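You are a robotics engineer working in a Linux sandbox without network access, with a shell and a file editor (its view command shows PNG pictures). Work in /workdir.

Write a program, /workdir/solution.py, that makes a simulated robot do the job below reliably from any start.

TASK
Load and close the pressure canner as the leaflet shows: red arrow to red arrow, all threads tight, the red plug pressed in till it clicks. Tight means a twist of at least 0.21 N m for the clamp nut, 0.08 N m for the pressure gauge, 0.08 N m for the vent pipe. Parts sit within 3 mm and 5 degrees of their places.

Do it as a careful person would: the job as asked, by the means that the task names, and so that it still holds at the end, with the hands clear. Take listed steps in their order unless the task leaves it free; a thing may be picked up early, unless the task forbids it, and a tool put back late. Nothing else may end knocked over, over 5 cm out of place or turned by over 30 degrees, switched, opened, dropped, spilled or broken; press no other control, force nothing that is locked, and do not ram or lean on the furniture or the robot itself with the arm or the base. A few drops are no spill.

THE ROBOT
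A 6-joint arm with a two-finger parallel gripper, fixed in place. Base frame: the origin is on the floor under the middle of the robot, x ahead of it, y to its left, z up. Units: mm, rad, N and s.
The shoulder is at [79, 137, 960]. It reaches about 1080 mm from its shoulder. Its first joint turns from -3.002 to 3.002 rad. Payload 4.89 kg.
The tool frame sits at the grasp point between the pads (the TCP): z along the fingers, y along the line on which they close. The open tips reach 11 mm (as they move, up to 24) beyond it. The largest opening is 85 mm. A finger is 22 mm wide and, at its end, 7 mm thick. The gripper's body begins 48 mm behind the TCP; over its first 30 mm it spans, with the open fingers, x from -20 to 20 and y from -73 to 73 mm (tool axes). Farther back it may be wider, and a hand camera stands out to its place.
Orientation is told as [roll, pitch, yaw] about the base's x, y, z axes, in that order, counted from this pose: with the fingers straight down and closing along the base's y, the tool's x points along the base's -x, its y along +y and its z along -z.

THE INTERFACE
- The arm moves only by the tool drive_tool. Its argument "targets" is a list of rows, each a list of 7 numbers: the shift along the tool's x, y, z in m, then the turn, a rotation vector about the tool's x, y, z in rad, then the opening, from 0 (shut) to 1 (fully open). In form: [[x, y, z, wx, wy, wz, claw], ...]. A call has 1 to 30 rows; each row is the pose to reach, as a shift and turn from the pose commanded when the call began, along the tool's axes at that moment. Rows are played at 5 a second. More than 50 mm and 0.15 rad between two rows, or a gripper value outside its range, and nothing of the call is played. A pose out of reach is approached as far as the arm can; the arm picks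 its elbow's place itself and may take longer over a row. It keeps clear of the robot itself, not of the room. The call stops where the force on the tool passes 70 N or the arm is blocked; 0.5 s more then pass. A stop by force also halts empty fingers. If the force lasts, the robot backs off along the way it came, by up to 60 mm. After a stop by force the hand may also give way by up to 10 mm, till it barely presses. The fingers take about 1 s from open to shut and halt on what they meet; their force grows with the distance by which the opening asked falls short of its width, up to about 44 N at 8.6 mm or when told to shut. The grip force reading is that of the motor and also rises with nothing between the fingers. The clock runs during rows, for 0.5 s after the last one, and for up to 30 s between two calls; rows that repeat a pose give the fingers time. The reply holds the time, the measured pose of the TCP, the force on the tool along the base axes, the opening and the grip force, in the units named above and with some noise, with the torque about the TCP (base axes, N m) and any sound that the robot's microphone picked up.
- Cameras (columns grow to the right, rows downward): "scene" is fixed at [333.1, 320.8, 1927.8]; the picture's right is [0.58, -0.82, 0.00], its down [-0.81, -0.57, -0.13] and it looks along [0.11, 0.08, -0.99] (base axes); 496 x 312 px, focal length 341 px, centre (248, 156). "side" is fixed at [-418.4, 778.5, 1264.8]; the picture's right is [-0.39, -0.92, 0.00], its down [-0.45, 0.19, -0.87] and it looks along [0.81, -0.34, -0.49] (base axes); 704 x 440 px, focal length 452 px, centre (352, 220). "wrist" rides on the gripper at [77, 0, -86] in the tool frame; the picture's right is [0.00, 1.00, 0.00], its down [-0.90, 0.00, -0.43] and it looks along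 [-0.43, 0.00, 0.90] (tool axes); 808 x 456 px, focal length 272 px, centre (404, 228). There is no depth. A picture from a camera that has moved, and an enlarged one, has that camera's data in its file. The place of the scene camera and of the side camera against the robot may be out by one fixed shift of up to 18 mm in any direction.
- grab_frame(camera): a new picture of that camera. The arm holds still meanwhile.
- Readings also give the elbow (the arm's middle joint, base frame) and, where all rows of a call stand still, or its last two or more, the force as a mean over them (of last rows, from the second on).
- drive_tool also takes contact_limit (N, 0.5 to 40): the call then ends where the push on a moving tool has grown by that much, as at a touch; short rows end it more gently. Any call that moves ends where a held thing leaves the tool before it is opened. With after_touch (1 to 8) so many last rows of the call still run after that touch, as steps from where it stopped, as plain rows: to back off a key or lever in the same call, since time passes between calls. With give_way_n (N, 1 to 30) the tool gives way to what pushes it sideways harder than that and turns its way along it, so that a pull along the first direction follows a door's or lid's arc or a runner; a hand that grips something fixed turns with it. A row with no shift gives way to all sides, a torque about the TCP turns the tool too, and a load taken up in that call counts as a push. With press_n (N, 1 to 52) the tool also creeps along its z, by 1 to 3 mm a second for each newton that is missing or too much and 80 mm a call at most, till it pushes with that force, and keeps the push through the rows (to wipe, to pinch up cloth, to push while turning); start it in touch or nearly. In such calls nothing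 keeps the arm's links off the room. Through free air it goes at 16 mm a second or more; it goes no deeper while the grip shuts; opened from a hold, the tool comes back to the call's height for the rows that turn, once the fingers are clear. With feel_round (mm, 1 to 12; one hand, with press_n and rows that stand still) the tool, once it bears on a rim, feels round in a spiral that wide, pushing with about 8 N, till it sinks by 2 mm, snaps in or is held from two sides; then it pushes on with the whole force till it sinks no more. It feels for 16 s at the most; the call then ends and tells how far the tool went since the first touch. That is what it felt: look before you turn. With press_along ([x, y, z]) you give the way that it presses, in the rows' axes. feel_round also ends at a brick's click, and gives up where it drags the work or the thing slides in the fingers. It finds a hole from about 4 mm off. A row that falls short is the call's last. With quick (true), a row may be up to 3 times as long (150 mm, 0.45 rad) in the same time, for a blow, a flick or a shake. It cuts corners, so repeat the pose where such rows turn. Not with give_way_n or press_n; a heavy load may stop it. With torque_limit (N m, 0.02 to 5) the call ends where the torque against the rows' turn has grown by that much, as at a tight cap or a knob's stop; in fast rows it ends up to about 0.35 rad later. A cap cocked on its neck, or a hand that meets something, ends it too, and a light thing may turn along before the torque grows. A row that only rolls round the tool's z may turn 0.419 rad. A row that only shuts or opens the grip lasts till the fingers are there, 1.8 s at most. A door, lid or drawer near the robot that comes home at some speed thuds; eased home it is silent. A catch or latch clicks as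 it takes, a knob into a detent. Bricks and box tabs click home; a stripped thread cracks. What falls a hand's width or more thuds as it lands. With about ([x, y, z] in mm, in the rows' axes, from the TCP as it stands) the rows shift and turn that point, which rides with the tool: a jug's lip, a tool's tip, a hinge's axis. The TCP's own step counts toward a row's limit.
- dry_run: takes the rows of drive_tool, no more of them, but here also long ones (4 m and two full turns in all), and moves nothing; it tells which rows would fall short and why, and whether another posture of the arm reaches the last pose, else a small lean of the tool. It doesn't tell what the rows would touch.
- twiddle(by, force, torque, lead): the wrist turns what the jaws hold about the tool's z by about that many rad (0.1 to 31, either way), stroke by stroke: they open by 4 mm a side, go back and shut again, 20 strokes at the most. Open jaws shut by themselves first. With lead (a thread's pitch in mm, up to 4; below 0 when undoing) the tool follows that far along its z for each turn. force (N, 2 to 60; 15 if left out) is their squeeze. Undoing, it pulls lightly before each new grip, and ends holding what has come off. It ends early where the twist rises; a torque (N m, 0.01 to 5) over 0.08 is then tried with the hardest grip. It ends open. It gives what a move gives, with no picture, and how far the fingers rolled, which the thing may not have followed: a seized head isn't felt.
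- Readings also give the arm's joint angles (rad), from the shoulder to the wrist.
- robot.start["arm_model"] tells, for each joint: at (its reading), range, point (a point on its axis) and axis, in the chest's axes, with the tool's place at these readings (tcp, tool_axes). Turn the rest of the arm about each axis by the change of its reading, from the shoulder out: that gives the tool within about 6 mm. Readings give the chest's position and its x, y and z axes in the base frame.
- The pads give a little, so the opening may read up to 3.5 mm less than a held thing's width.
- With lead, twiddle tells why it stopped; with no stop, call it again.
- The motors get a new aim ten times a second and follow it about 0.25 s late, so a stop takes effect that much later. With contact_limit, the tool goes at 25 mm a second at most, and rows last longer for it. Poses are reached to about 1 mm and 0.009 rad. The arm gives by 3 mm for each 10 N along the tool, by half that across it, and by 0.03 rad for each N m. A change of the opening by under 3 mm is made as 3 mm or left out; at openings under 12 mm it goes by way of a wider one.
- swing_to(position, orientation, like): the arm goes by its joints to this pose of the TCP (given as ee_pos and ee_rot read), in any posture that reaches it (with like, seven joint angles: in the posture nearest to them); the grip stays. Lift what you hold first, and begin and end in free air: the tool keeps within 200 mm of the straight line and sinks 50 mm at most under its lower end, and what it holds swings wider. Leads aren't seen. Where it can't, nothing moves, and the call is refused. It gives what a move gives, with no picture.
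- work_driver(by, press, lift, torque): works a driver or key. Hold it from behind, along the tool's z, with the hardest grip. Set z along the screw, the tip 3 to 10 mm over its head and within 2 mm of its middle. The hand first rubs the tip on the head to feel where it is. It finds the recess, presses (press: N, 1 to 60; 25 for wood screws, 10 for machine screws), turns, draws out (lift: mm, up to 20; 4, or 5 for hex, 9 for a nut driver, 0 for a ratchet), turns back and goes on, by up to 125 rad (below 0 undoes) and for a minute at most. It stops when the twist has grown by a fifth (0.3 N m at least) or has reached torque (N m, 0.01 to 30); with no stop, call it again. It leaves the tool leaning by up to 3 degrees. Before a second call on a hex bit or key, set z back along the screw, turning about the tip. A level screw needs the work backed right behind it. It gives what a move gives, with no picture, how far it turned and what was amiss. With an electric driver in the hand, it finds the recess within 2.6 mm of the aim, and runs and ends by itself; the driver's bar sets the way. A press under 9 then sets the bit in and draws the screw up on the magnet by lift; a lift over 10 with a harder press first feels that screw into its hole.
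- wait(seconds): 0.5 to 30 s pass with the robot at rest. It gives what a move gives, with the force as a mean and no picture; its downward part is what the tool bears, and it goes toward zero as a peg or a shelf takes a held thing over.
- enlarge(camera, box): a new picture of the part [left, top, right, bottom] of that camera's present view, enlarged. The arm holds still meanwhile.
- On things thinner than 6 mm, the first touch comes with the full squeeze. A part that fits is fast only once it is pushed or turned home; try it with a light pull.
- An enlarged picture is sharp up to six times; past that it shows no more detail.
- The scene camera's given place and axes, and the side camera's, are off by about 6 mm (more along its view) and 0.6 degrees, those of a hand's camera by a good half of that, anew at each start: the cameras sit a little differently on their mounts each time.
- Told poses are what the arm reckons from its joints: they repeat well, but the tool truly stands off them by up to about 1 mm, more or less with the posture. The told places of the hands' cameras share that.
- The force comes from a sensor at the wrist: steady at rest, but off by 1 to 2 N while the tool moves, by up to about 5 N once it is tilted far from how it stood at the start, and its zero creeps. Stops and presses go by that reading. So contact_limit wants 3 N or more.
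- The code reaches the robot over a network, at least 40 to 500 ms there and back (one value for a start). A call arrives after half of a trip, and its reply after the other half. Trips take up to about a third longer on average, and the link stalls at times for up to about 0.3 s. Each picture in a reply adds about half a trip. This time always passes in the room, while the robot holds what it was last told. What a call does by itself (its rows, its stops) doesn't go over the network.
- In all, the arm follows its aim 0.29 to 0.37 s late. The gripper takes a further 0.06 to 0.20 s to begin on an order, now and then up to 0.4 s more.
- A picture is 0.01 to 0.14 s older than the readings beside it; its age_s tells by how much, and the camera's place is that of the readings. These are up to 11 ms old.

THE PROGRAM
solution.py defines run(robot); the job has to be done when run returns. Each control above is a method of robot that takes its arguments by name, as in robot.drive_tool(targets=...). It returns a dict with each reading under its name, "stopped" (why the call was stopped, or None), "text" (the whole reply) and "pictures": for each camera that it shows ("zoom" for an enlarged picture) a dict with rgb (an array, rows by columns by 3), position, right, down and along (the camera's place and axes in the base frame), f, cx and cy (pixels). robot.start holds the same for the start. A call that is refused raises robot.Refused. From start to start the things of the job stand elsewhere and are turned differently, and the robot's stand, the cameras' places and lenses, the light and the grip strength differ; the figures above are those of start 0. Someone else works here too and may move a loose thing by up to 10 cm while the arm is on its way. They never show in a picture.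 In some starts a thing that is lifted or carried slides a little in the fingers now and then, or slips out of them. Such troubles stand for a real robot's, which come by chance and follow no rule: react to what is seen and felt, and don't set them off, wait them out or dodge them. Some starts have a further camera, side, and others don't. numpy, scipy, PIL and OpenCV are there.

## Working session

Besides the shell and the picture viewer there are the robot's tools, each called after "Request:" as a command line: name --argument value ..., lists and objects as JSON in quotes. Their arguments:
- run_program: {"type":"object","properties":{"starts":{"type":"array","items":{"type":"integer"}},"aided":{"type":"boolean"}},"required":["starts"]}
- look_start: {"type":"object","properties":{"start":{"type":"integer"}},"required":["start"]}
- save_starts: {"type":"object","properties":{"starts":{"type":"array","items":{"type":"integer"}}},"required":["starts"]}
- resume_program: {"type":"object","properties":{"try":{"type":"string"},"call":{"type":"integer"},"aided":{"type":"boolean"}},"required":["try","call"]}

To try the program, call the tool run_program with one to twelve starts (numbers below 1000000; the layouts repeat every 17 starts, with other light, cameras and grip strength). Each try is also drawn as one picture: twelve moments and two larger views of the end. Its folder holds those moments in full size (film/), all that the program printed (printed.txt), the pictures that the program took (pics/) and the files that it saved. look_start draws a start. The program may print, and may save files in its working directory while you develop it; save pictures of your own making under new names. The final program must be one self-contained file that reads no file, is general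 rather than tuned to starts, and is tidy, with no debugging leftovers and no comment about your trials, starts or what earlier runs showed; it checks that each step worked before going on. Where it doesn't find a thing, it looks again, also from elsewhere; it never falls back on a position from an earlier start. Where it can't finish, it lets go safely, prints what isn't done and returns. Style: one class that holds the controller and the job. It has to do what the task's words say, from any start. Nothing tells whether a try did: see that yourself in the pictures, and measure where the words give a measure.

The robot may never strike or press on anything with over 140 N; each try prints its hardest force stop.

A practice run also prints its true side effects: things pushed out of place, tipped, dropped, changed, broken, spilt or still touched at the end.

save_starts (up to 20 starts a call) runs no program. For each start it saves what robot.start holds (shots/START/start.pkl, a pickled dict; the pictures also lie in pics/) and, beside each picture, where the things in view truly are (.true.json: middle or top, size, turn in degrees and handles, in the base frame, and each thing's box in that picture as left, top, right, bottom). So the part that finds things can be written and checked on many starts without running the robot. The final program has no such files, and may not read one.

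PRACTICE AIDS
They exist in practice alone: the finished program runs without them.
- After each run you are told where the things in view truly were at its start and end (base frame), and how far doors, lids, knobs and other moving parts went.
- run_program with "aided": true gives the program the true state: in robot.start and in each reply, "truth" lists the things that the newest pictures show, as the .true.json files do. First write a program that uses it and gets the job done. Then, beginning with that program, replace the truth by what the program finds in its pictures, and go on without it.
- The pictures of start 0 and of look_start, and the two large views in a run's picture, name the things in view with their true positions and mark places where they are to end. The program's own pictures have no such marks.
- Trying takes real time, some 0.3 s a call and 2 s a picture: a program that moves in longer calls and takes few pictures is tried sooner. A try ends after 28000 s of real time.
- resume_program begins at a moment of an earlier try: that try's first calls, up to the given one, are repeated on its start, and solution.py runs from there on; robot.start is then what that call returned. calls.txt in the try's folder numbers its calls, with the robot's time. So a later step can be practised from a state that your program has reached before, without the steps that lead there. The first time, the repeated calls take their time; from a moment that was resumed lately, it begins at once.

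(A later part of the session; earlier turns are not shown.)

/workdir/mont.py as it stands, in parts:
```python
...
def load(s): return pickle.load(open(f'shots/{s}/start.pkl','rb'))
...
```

View /workdir/v/a.png

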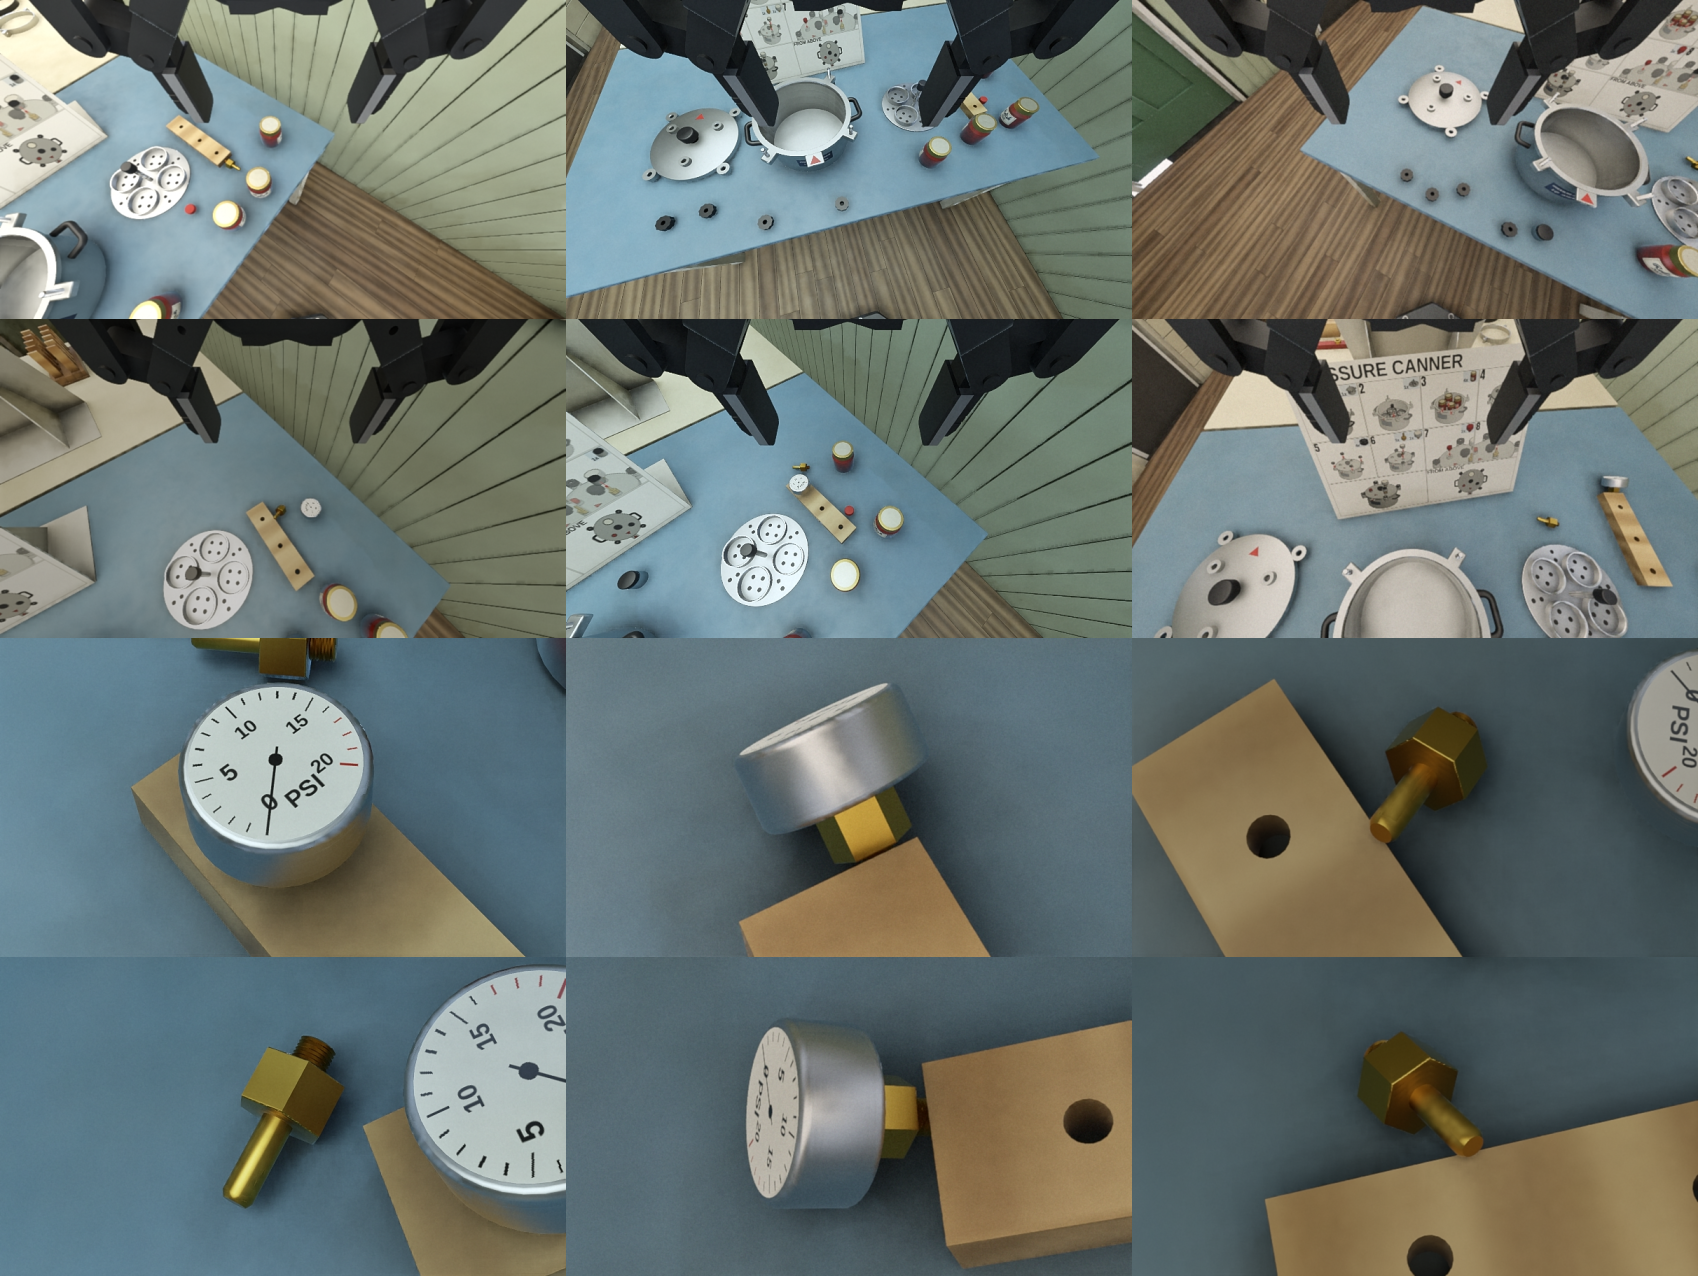

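```bash
cd /workdir; mkdir -p src; cat > src/a_geometry.py <<'E'
UP = np.array([0.0, 0.0, 1.0])
TOOL_DOWN = np.diag([-1.0, 1.0, -1.0])


# ---------------------------------------------------------------- geometry

def unit(v):
    v = np.asarray(v, float)
    return v / np.maximum(np.linalg.norm(v, axis=-1, keepdims=True), 1e-9)


def dot(a, b):
    return np.sum(a * b, axis=-1)


def wrap(angle, period=2 * np.pi):
    return (angle + period / 2) % period - period / 2


def polar(radius, angle, z=0.0):
    return np.stack(np.broadcast_arrays(radius * np.cos(angle), radius * np.sin(angle), z), -1)


def turn(vector):
    return Rotation.from_rotvec(vector).as_matrix()


def turn_of(axes):
    return Rotation.from_matrix(axes).as_rotvec()


def turn_between(a, b):
    """The shortest turn that takes the direction a to b."""
    normal = np.cross(a, b)
    return turn(unit(normal) * np.arctan2(np.linalg.norm(normal), a @ b))


def pose(position=(0, 0, 0), axes=np.eye(3)):
    frame = np.eye(4)
    frame[:3, :3], frame[:3, 3] = axes, position
    return frame


def inverse(frame):
    return pose(-frame[:3, 3] @ frame[:3, :3], frame[:3, :3].T)


def apply(frame, points):
    return np.asarray(points, float) @ frame[:3, :3].T + frame[:3, 3]


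def shifted(frame, shift):
    return pose(frame[:3, 3] + shift, frame[:3, :3])


def spun(frame, angle):
    return frame @ pose(axes=turn(angle * UP))


def tilt_of(frame):
    return np.arccos(np.clip(frame[2, 2], -1, 1))


def yaw_of(frame):
    return np.arctan2(frame[1, 0], frame[0, 0])


def gap(a, b):
    """The level distance between two frames."""
    return np.linalg.norm(a[:2, 3] - b[:2, 3])


def ramp(x, low, high):
    return np.clip((x - low) / (high - low), 0, 1)

E
cat > src/b_shapes.py <<'E'

# ---------------------------------------------------------------- shapes of the parts
# A shape is a set of tables in the part's own frame (origin under its middle, z up):
#   edges   point, tangent, the normals of the two faces that meet there, radius of rounding
#   skin    point, normal, colour class
#   blocks  upright cylinders (x, y, bottom, top, radius) that hide things and stand in the way

TABLE, LIGHT, DARK, RED, BRASS, WOOD, STEEL = range(7)


def table(*columns):
    """Columns side by side; single values and single vectors are repeated in every row."""
    columns = [np.atleast_2d(np.asarray(c, float)) for c in columns]
    rows = max(len(c) for c in columns)
    return np.hstack([np.broadcast_to(c, (rows, c.shape[1])) for c in columns])


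def angles(count):
    return (np.arange(count) + 0.5) * 2 * np.pi / count


def circle(radius, z, at=(0, 0, 0), where=None):
    """A circle drawn on an upward face."""
    a = angles(int(np.clip(radius * 2, 12, 96))) if where is None else where
    return {"edges": table(polar(radius, a, z) + at, polar(1, a + np.pi / 2), UP, UP, 0)}


def lines(*corners, normals=(UP, UP), count=5):
    """Straight edges from corner to corner."""
    corners, along = np.array(corners, float), (np.arange(count)[:, None] + 0.5) / count
    return {"edges": np.vstack([table(a + along * (b - a), unit(b - a), *normals, 0)
                                for a, b in zip(corners, corners[1:])])}


def paint(colour, radius, z, at=(0, 0, 0), count=12, normal=UP):
    """A ring of points of one colour on a level face."""
    return {"skin": table(polar(radius, angles(count), z) + at, normal, colour)}


def drum(radius, bottom, top, colour=None, at=(0, 0, 0), rounding=(0, 0), lobes=0.0):
    """An upright cylinder with rounded ends, or with ten lobes of the given height."""
    a = angles(60 if lobes else int(np.clip(radius * 2, 12, 96)))
    reach = radius + lobes * np.cos(10 * a)
    tangent = unit(polar(reach, a + np.pi / 2) - polar(10 * lobes * np.sin(10 * a), a))
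    out = np.cross(tangent, UP)
    edges = [table(polar(reach - r, a, z - side * r) + at, tangent, out, side * UP, r)
             for z, side, r in ((bottom, -1, rounding[0]), (top, 1, rounding[1]))]
    levels = np.linspace(bottom + rounding[0], top - rounding[1], 7)[1:-1]
    if not lobes:
        edges += [table(polar(0, 0, levels) + at, UP, polar(1, q), polar(1, q + np.pi / 2), radius) for q in angles(4)]
    shape = {"edges": np.vstack(edges), "blocks": table(at[0], at[1], bottom, top, radius - lobes)}
    if colour is not None:
        a = angles(12)
        shape["skin"] = np.vstack([table(polar(radius, a, z) + at, polar(1, a), colour) for z in levels[[0, -1]]])
    return shape


def prism(corners, bottom, top, colour):
    """An upright prism over a polygon whose corners run anticlockwise."""
    corners = np.array(corners, float)
    sides = np.roll(corners, -1, 0) - corners
    outs = unit(np.cross(sides, UP))
    pieces = []
    for k, (a, side, out) in enumerate(zip(corners, sides, outs)):
        count = int(np.clip(np.linalg.norm(side) / 8, 4, 16))
        pieces += [lines(a + z * UP, a + side + z * UP, normals=(out, face), count=count)
                   for z, face in ((bottom, -UP), (top, UP))]
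        pieces.append(lines(a + bottom * UP, a + top * UP, normals=(out, outs[k - 1])))
        pieces += [{"skin": table(a + side * s + UP * (bottom + h * (top - bottom)), out, colour)}
                   for s in (0.3, 0.7) for h in (0.25, 0.75)]
    return join(*pieces)


def hexagon(flats, bottom, top):
    return join(prism(polar(flats / np.sqrt(3), angles(6)), bottom, top, BRASS), block(flats / 2, bottom, top))


def block(radius, bottom, top, at=(0, 0, 0)):
    return {"blocks": table(at[0], at[1], bottom, top, radius)}


def arrow(tip, base, half, z):
    corners = np.array([[0, tip, z], [-half, base, z], [half, base, z]])
    inner = 0.5 * corners + 0.5 * corners.mean(0)
    return join(lines(*corners, corners[0]), {"skin": table(np.tile(inner, (3, 1)), UP, RED)})


def join(*pieces):
    return {key: np.vstack([np.empty((0, width))] + [p[key] for p in pieces if key in p])
            for key, width in (("edges", 13), ("skin", 7), ("blocks", 5))}

E
cat > dims.py <<'E'
import sys; sys.path.insert(0,'/workdir')
import numpy as np, cv2, pickle
from scipy.spatial.transform import Rotation
for f in 'a_geometry','b_shapes','d_vision': exec(open(f'/workdir/src/{f}.py').read())
from types import SimpleNamespace as NS
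def pot(p):
    free=angles(96); free=free[(abs(wrap(free-np.pi/4,np.pi/2))>0.14)&(abs(wrap(free+np.pi/2))>0.19)]
    return join(circle(p.ro,105,where=free),circle(p.ri,p.zi),*[drum(p.rs,105,p.zs,at=a) for a in polar(p.R,angles(4))],
      arrow(p.tip,p.base,p.half,p.za),lines((-p.tw,-108,p.za),(-p.tw,p.tl,p.za),(p.tw,p.tl,p.za),(p.tw,-108,p.za)))
def lid(p):
    return join(drum(p.ro,p.z0,p.z1),*[join(drum(p.rl,p.zl0,p.zl,at=a),circle(p.rh,p.zl,a)) for a in polar(p.R,angles(4))],
      *[join(drum(p.rb,p.zb0,p.zb,at=a),circle(p.rbh,p.zb,a)) for a in polar(p.Rb,np.radians([90,-30,210]))],drum(p.rk,p.zk0,p.zk,rounding=(p.fk,p.fk)),arrow(p.tip,p.base,p.half,p.za))
def rack(p):
    spots=[c+d for c in polar(p.R,angles(4)) for d in polar(p.d,angles(4)+np.pi/4)]+list(polar(p.d1,angles(4)+np.pi/4))+list(polar(p.d2,angles(4)+np.pi/4))
    return join(circle(p.ro,p.z),*[circle(p.rs,p.z,a) for a in spots],*[join(circle(p.r1,p.zr,a),circle(p.r2,p.zr,a)) for a in polar(p.R,angles(4))],drum(p.rk,p.zk0,p.zk,rounding=(p.fk,p.fk)))
def jar(p): return join(circle(p.rd,70),drum(p.rc,p.zc,70,rounding=(0,p.f)),drum(p.rb,0,p.zb,rounding=(3,4)))
def nut(p): return join(drum(p.r,p.z0,17,lobes=p.l),circle(p.rh,17))
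def weight(p): return join(drum(p.r,p.z1,26,rounding=(p.f0,p.f)),drum(p.rb,0,p.z1))
def plug(p): return join(drum(p.r,p.z1,21,rounding=(p.f0,p.f)),drum(p.rb,0,p.z1))
def gauge(p): return join(drum(p.r,p.z1,p.zt,rounding=(p.f0,p.f)),circle(p.rd,42),hexagon(p.fl,p.z0,p.z1),drum(p.rs,0,p.z0))
def pipe(p): return join(drum(p.rs,0,p.z0),hexagon(p.fl,p.z0,p.z1),drum(p.rt,p.z1,44,rounding=(0,p.f)))
P=dict(pot=dict(ro=106,ri=95,zi=105,rs=4,zs=131,R=119.5,tip=-110,base=-127.5,half=11,za=105,tw=16,tl=-130),
 lid=dict(ro=106,z0=7,z1=16,rl=14,zl0=7,zl=17,rh=6.5,R=119.5,rb=11.5,zb0=24,zb=33,rbh=5.5,Rb=64,rk=20,zk0=35,zk=53,fk=3,tip=-80,base=-63,half=11,za=23),
 rack=dict(R=52,d=14,d1=59,d2=75,ro=90,z=5,rs=4,r1=32,r2=29,zr=17,rk=11,zk0=68,zk=88,fk=2),
 jar=dict(rd=20,rc=25,zc=57,f=1.5,rb=27,zb=54),nut=dict(r=15.3,z0=4,l=0.7,rh=5),weight=dict(r=16,z1=20,f0=1,f=2,rb=16),plug=dict(r=10.5,z1=8,f0=1.5,f=1.5,rb=4.5),
 gauge=dict(r=22.5,z1=21,zt=41.7,f0=2,f=2,rd=20,fl=19,z0=8,rs=4.7),pipe=dict(rs=4.7,z0=8,z1=23,fl=21,rt=3.7,f=1))
def draw(v,shape,fr):
    im=v['rgb'][:,:,::-1].copy(); X,T=outline(shape,fr,v)[:2]
    for u in project(v,X)[0]: cv2.circle(im,(int(u[0]*16),int(u[1]*16)),18,(255,0,255),-1,cv2.LINE_AA,4)
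    return im[::-1,::-1]
E
cat > src/d_vision.py <<'E'

# ---------------------------------------------------------------- pictures
# A view is a picture with its camera: "rgb", "frame" (x right, y down, z along the line of sight),
# "f", "centre", and "free", which is false where the hand or its load hides the scene.

def project(view, points):
    """Pixels and depths of points."""
    local = (points - view["frame"][:3, 3]) @ view["frame"][:3, :3]
    depth = np.maximum(local[..., 2], 1.0)
    return view["centre"] + view["f"] * local[..., :2] / depth[..., None], depth


def on_level(view, pixels, z):
    """Where the rays through the pixels meet the level z."""
    slope = (np.asarray(pixels, float) - view["centre"]) / view["f"]
    rays = np.concatenate([slope, np.ones_like(slope[..., :1])], -1) @ view["frame"][:3, :3].T
    eye = view["frame"][:3, 3]
    return eye + rays * (z - eye[2]) / np.minimum(rays[..., 2:], -0.05)


def sample(image, pixels):
    """The image's values at an array of pixels (rows by columns by 2); zero outside the image."""
    return cv2.remap(image, pixels.astype(np.float32), None, cv2.INTER_LINEAR)


def in_sight(view, points):
    return sample(view["free"], project(view, points)[0][None])[0] > 0.99


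def unhidden(blocks, points, eye):
    """Which points have no block between them and the eye."""
    ray = (eye - points)[:, None]
    start = points[:, None, :2] - blocks[:, :2]
    rise = np.where(abs(ray[..., 2]) < 1e-6, 1e-6, ray[..., 2])
    ends = np.stack([blocks[:, 2] + 0.3 - points[:, 2:], blocks[:, 3] - 0.3 - points[:, 2:]]) / rise
    first, last = np.clip(ends.min(0), 0, 1), np.clip(ends.max(0), 0, 1)
    nearest = np.clip(-dot(start, ray[..., :2]) / (dot(ray[..., :2], ray[..., :2]) + 1e-9), first, last)
    miss = np.linalg.norm(start + nearest[..., None] * ray[..., :2], axis=-1)
    return ~np.any((last > first) & (miss < blocks[:, 4] - 0.4), axis=1)


def outline(shape, frame, view):
    """The points and tangents of a shape's edges that show in a view, and which of its edges they are."""
    eye = apply(inverse(frame), view["frame"][:3, 3])
    core, tangent, one, other, radius = np.split(shape["edges"], [3, 6, 9, 12], axis=1)
    sharp, points = radius[:, 0] == 0, core
    for _ in range(3):
        sight = unit(eye - points)
        a, b = dot(one, sight), dot(other, sight)
        points = core + radius * unit(abs(b)[:, None] * one + abs(a)[:, None] * other)
    shown = np.where(sharp, np.maximum(a, b) > 0.08, a * b < 0) & unhidden(shape["blocks"], points, eye)
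    points = apply(frame, points)
    shown &= in_sight(view, points)
    return points[shown], tangent[shown] @ frame[:3, :3].T, shown


def find_edges(view, points, tangents, reach):
    """Looks across each expected edge for the picture's edge, at most reach mm away.

    Gives how far off it lies (mm), how clear it is (0 to 1) and the direction in space in which that counts."""
    pixels, depth = project(view, points)
    along = unit(project(view, points + 0.1 * tangents)[0] - pixels)
    across = along[:, ::-1] * [1, -1]
    scale = view["f"] / depth
    step = max(0.6, reach * np.median(scale) / 9)
    offsets = np.arange(-11, 12)
    blur = round(0.6 * step, 1)
    if blur not in view["blurred"]:
        view["blurred"][blur] = cv2.GaussianBlur(np.sqrt(view["rgb"].astype(np.float32) + 8), (0, 0), blur)
    grid = pixels[:, None] + step * offsets[:, None] * across[:, None]
    profile = sum(sample(view["blurred"][blur], grid + k * (step + 0.6) * along[:, None]) for k in (-1, 0, 1)) / 3
    change = np.linalg.norm(profile[:, 2:] - profile[:, :-2], axis=-1)
    change *= sample(view["free"], grid[:, 2:]) * sample(view["free"], grid[:, :-2]) > 0.99
    left, middle, right = change[:, :-2], change[:, 1:-1], change[:, 2:]
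    clear = middle / (middle + 1.0) * (middle >= left) * (middle > right) * (left * right > 0)
    best = np.argmax(clear * np.exp(-0.5 * (offsets[2:-2] / 7) ** 2), axis=1)
    left, middle, right, clear = (x[np.arange(len(best)), best] for x in (left, middle, right, clear))
    offset = offsets[2:-2][best] + np.clip(0.5 * (right - left) / (2 * middle - left - right + 1e-6), -0.5, 0.5)
    lean = dot(across, pixels - view["centre"]) / view["f"]
    direction = np.column_stack([across, -lean]) @ view["frame"][:3, :3].T
    return offset * step / scale, ramp(clear, 0.15, 0.6), direction


def fit(shape, frame, views, doubt, reaches=(5, 3, 2, 1.2, 0.8), axes=np.eye(3), mount_doubt=1e-6):
    """Moves a shape till its edges lie on those of the views.

    doubt: how far the given frame may be out, along and about the axes (mm, rad). With mount_doubt the views'
    cameras are corrected too, all by one shift and turn. Gives the frame, the share of the edges that were
    found in place, and the cameras' correction."""
    middle = shape["edges"][:, :3].mean(0)
    stiffness = 1 / np.concatenate([doubt, np.broadcast_to(mount_doubt, 6)]) ** 2
    total, mount, support = np.zeros(12), np.eye(4), 0.0
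    for reach in reaches:
        rows, misses, weights, grains = [], [], [], []
        centre = apply(frame, middle)
        for view in views:
            view = dict(view, frame=view["frame"] @ mount)
            points, tangents, _ = outline(shape, frame, view)
            if len(points) < 8:
                continue
            miss, weight, way = find_edges(view, points, tangents, reach)
            eye, camera = view["frame"][:3, 3], view["frame"][:3, :3]
            rows.append(np.hstack([way @ axes, np.cross(points - centre, way) @ axes,
                                   -way @ camera, -np.cross(points - eye, way) @ camera]))
            misses.append(miss)
            weights.append(weight)
            grains.append(project(view, points)[1] / view["f"])
        if not rows:
            return frame, 0.0, mount
        rows, misses, weights, grains = (np.concatenate(x) for x in (rows, misses, weights, grains))
        noise = np.maximum(0.3 * reach, 0.6 * grains)
        change = np.zeros(12)
        for _ in range(5):
            trust = weights / (1 + ((misses - rows @ change) / noise) ** 2) ** 2 / (1.5 * noise) ** 2
            change = np.linalg.solve(rows.T @ (trust[:, None] * rows) + np.diag(stiffness),
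                                     rows.T @ (trust * misses) - stiffness * total)
        total += change
        rotation = turn(axes @ change[3:6])
        frame = pose(centre + axes @ change[:3] - rotation @ centre, rotation) @ frame
        mount = mount @ pose(change[6:9], turn(change[9:]))
        support = np.mean(weights * (abs(misses - rows @ change) < 0.3 + grains))
    return frame, support, mount

E
cat > dims2.py <<'E'
from dims import *
np.set_printoptions(precision=2,suppress=True,linewidth=170)
def mk(p,mount=np.eye(4)):
    fr=pose(p['position'],np.column_stack([p['right'],p['down'],p['along']])); u,_,vt=np.linalg.svd(fr[:3,:3]); fr[:3,:3]=u@vt
    return dict(rgb=p['rgb'],frame=fr@mount,f=p['f'],centre=np.array([p['cx'],p['cy']])-0.5,free=np.ones(p['rgb'].shape[:2],np.float32),blurred={})
D={s:pickle.load(open(f'runs/007_start{s}/data.pkl','rb')) for s in (0,10,11,14)}
def refine(name,cases,fixed=()):
    """cases: list of [frame, views, doubt]; updates P[name] jointly with the poses"""
    fn=globals()[name]; keys=[k for k in P[name] if k not in fixed]; p0=dict(P[name])
    for reach in (2.5,2,1.5,1.2,1,0.8,0.8,0.6):
        sh=fn(NS(**P[name])); ds=[]
        for k in keys:
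            q=dict(P[name]); q[k]+=1e-3; ds.append(fn(NS(**q)))
            if len(ds[-1]['edges'])!=len(sh['edges']): q[k]-=2e-3; ds[-1]=fn(NS(**q)); ds[-1]['neg']=1
        n=len(keys); H=np.eye(n)/1.5**2; b=-np.array([P[name][k]-p0[k] for k in keys])/1.5**2; sup=[]
        for c in cases:
            c[0],s,_=fit(sh,c[0],c[1],c[2],(reach,reach)); sup.append(s); A=[];r=[];w=[]
            for v in c[1]:
                X,T,shown=outline(sh,c[0],v)
                if len(X)<8: continue
                m,wt,way=find_edges(v,X,T,reach); cols=[]
                for d in ds:
                    X2,_,s2=outline(d,c[0],v); full=np.zeros((len(shown),3)); full[shown]=X; f2=full.copy(); f2[s2]=X2
                    cols.append(dot((f2-full)[shown],way)*(-1e3 if 'neg' in d else 1e3))
                A.append(np.column_stack(cols+[way,np.cross(X-c[0][:3,3],way)])); r.append(m); w.append(wt/(1+(m/(0.5*reach))**2)**2/0.5**2)
            A,r,w=np.vstack(A),np.concatenate(r),np.concatenate(w); Hf=A.T@(w[:,None]*A); bf=A.T@(w*r); Hf[n:,n:]+=np.diag(1/np.array(c[2])**2)
            K=Hf[:n,n:]@np.linalg.inv(Hf[n:,n:]); H+=Hf[:n,:n]-K@Hf[n:,:n]; b+=bf[:n]-K@bf[n:]
        for k,d in zip(keys,np.linalg.solve(H,b)): P[name][k]+=d
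    print(name,{k:round(float(v),2) for k,v in P[name].items()},np.array(sup)); print('   z',np.array([c[0][2,3] for c in cases]))
LEVEL=[5,5,3,1e-4,1e-4,0.1]
def tr(s,n): return [t for t in D[s][1] if n in t['name']][0]
def calibrate():
    M={};F={}
    for s in D:
        t=tr(s,'pot'); y=np.radians(t['yaw']); fr=pose(np.array([*t['centre'][:2],735])+polar(11.9,y+np.pi/2),turn(y*UP))
        vs=[mk(D[s][0][f'c{k}']) for k in range(5)]
        f2,sup,M[s]=fit(pot(NS(**P['pot'])),fr,vs,[5,5,5,1e-4,1e-4,.1],(9,7,5,3,2,1.2,0.8),mount_doubt=[3,3,3,.008,.008,.008]); F[s]=f2
        print(s,f2[:3,3]-fr[:3,3],np.degrees(yaw_of(f2)-y).round(2),round(sup,2),M[s][:3,3],turn_of(M[s][:3,:3])*1e3)
    return M,F
if __name__=='__main__':
    M,F=calibrate()
    for _ in range(2):
        cases=[[F[s],[mk(D[s][0][f'c{k}'],M[s]) for k in range(5)],LEVEL] for s in D]; refine('pot',cases)
        M,F=calibrate()
    pickle.dump((M,P),open('cal.pkl','wb'))
    cv2.imwrite('v/a.png',np.vstack([np.hstack([draw(cases[i][1][k],pot(NS(**P['pot'])),cases[i][0]) for k in (1,2)]) for i in (1,)]))
E
python3 dims2.py
```

```text
0 [-0.04  0.48 -0.93] -0.65 0.83 [-0.66 -2.43  2.9 ] [ 0.69 -7.1   0.53]
10 [-0.39 -0.15 -0.26] -0.27 0.87 [-0.   -0.19  7.22] [-1.68  0.91 -3.78]
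11 [-0.38  0.16 -1.08] -0.36 0.82 [ 3.43 -0.98  5.64] [-0.52 -9.4   4.77]
14 [-0.01 -0.77 -2.3 ] 0.15 0.83 [ 1.08 -1.68 -2.44] [10.44  1.43  1.99]
pot {'ro': 105.99, 'ri': 95.09, 'zi': 104.98, 'rs': 3.38, 'zs': 130.77, 'R': 118.54, 'tip': -109.38, 'base': -128.7, 'half': 11.96, 'za': 103.49, 'tw': 15.76, 'tl': -128.7} [0.91 0.94 0.93 0.93]
   z [733.95 734.55 733.83 732.61]
0 [-0.04  0.47 -1.07] -0.69 0.92 [-0.79 -1.4   3.07] [ 4.   -6.55 -0.13]
10 [-0.39 -0.11 -0.6 ] -0.23 0.95 [-0.27  1.38  7.64] [ 3.56  1.5  -2.59]
11 [-0.37  0.15 -1.07] -0.34 0.93 [ 3.79 -0.5   5.61] [  0.94 -10.38   3.95]
14 [-0.01 -0.78 -2.18] 0.15 0.93 [ 1.01 -1.46 -2.64] [10.93  1.71  1.77]
pot {'ro': 105.98, 'ri': 95.12, 'zi': 104.88, 'rs': 3.29, 'zs': 131.05, 'R': 118.43, 'tip': -109.35, 'base': -128.69, 'half': 11.95, 'za': 103.54, 'tw': 15.75, 'tl': -128.68} [0.91 0.94 0.92 0.93]
   z [733.94 734.42 733.94 732.83]
0 [-0.04  0.47 -1.06] -0.64 0.91 [-0.92 -1.39  3.08] [ 4.04 -6.08 -0.29]
10 [-0.38 -0.11 -0.58] -0.27 0.94 [-0.26  1.39  7.65] [ 3.63  1.38 -2.26]
11 [-0.38  0.15 -1.04] -0.31 0.92 [ 3.7  -0.51  5.59] [  0.9  -10.07   3.94]
14 [-0.01 -0.78 -2.11] 0.13 0.93 [ 1.08 -1.33 -2.67] [11.28  1.4   2.27]
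```

View /workdir/v/a.png

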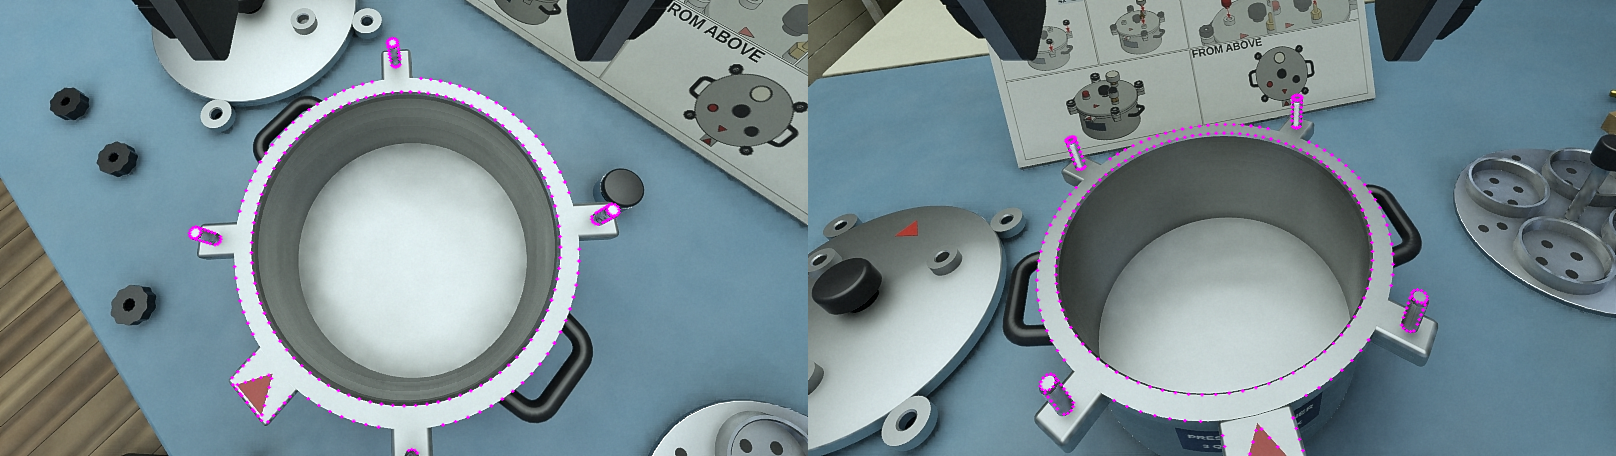

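```bash
cd /workdir; cat > dims3.py <<'E'
from dims2 import *
M,Pp=pickle.load(open('cal.pkl','rb'))
def rest(shape,tilt,az,spin=0):
    R=turn(az*UP)@turn([0,tilt,0])@turn(spin*UP); return R
out=[]
def start(sh,fr,vs,doubt,spins=(0,)):
    best=None
    for sp in spins:
        f,s,_=fit(sh,spun(fr,sp),vs,doubt,(5,4,3,2,1.5))
        if best is None or s>best[1]: best=(f,s)
    return best[0]
def nearest(s,n,v):
    ts=[t for t in D[s][1] if n in t['name']]
    return min(ts,key=lambda t:np.linalg.norm(project(v,np.array(t['centre'])[None])[0]-[404,228]))
old=lambda n:mk(pickle.load(open(f'runs/003_start0/{n}.pkl','rb')),M[0])
for name,fixed in (('lid',('zk',)),('rack',('zk',)),('jar',()),('nut',()),('weight',()),('plug',()),('gauge',()),('pipe',())):
    cases=[]; sh=globals()[name](NS(**P[name]))
    for s in D:
        vs=[mk(D[s][0][k],M[s]) for k in (name,name+'2') if k in D[s][0]]
        t=nearest(s,name,vs[0])
        if s==0 and name not in('nut',): vs+=[old(name+'0')]+([old(name+'1')] if name!='weight' else [])
        y=np.radians(t['yaw']); doubt=[5,5,1.0,1e-4,1e-4,.1]; spins=(0,)
        fr=pose([*t['centre'][:2],t['foot_top_z'][0]],turn(y*UP))
        if name=='nut': spins=np.radians([0,9,18,27])
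        if name=='gauge': spins=np.radians([0,20,40])
        if t['tilt']>5:
            if name=='pipe': az={0:-130,10:185,11:202,14:155}[s]; cand=[t['yaw']+k*90 for k in range(4)]
            else: cand=[45]
            best=None
            for az in cand:
              for sp in (0,np.pi/6):
                R=rest(sh,np.radians(t['tilt']),np.radians(az),sp); f0=pose(np.array(t['centre'])-R[:,2]*(22 if name=='pipe' else 21),R); doubt=[3,3,2,.05,.05,.1]
                f,su,_=fit(sh,f0,vs,doubt,(5,4,3,2,1.5))
                if best is None or su>best[1]: best=(f,su,az,sp)
            fr=best[0]; print('  ',s,t['yaw'],best[1:])
        cases.append([start(sh,fr,vs,doubt,spins),vs,doubt])
    if name=='nut':
        vs=[old('nut0'),old('nut1')]; cases.append([start(sh,pose([223,535,735]),vs,doubt,spins),vs,doubt])
    refine(name,cases,fixed); sh=globals()[name](NS(**P[name]))
    c=cases[-1 if name=='nut' else 0]; out.append(draw(c[1][-1],sh,c[0])[:,154:654])
cv2.imwrite('v/a.png',np.vstack([np.hstack(out[:4]),np.hstack(out[4:])]))
E
python3 dims3.py
```

```text
lid {'ro': 104.54, 'z0': 6.2, 'z1': 17.57, 'rl': 14.58, 'zl0': 7.78, 'zl': 17.76, 'rh': 6.18, 'R': 118.62, 'rb': 11.96, 'zb0': 23.89, 'zb': 33.62, 'rbh': 6.02, 'Rb': 63.77, 'rk': 19.5, 'zk0': 32.83, 'zk': 53.0, 'fk': 2.58, 'tip': -80.51, 'base': -62.79, 'half': 10.85, 'za': 23.96} [0.87 0.94 0.87 0.9 ]
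   z [733.75 734.32 734.   732.7 ]
rack {'R': 51.83, 'd': 13.96, 'd1': 59.84, 'd2': 75.8, 'ro': 89.05, 'z': 5.26, 'rs': 3.79, 'r1': 31.43, 'r2': 29.12, 'zr': 19.07, 'rk': 10.72, 'zk0': 67.7, 'zk': 88.0, 'fk': 2.28} [0.84 0.88 0.82 0.85]
   z [734.36 734.68 734.28 733.14]
jar {'rd': 19.17, 'rc': 24.41, 'zc': 56.15, 'f': 1.77, 'rb': 26.56, 'zb': 53.32} [0.88 0.82 0.84 0.82]
   z [734.01 735.08 734.35 733.71]
nut {'r': 14.77, 'z0': 5.07, 'l': 0.6, 'rh': 4.96} [0.91 0.93 0.9  0.92 0.88]
   z [733.65 734.6  733.94 733.06 734.13]
weight {'r': 15.66, 'z1': 18.27, 'f0': 0.54, 'f': 0.64, 'rb': 15.51} [0.83 0.93 0.87 0.67]
   z [734.2  735.77 734.61 733.47]
plug {'r': 10.4, 'z1': 7.8, 'f0': 1.4, 'f': 2.42, 'rb': 4.54} [0.99 0.99 0.99 1.  ]
   z [734.8  735.39 734.25 734.07]
   11 102.0 (np.float32(0.6596353), 45, 0)
gauge {'r': 22.07, 'z1': 21.84, 'zt': 42.01, 'f0': 0.99, 'f': 2.69, 'rd': 19.94, 'fl': 18.24, 'z0': 7.9, 'rs': 4.8} [0.69 0.81 0.8  0.61]
   z [734.74 746.81 737.88 733.12]
   0 -130.0 (np.float32(0.6568891), -130.0, 0)
   10 95.0 (np.float32(0.7412288), 95.0, 0)
   11 112.0 (np.float32(0.68640447), 112.0, 0)
   14 -25.0 (np.float32(0.7524435), 155.0, 0)
pipe {'rs': 4.39, 'z0': 8.03, 'z1': 21.69, 'fl': 20.63, 'rt': 3.91, 'f': 2.05} [0.83 0.97 0.92 0.83]
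   z [744.94 744.78 744.7  738.97]
```

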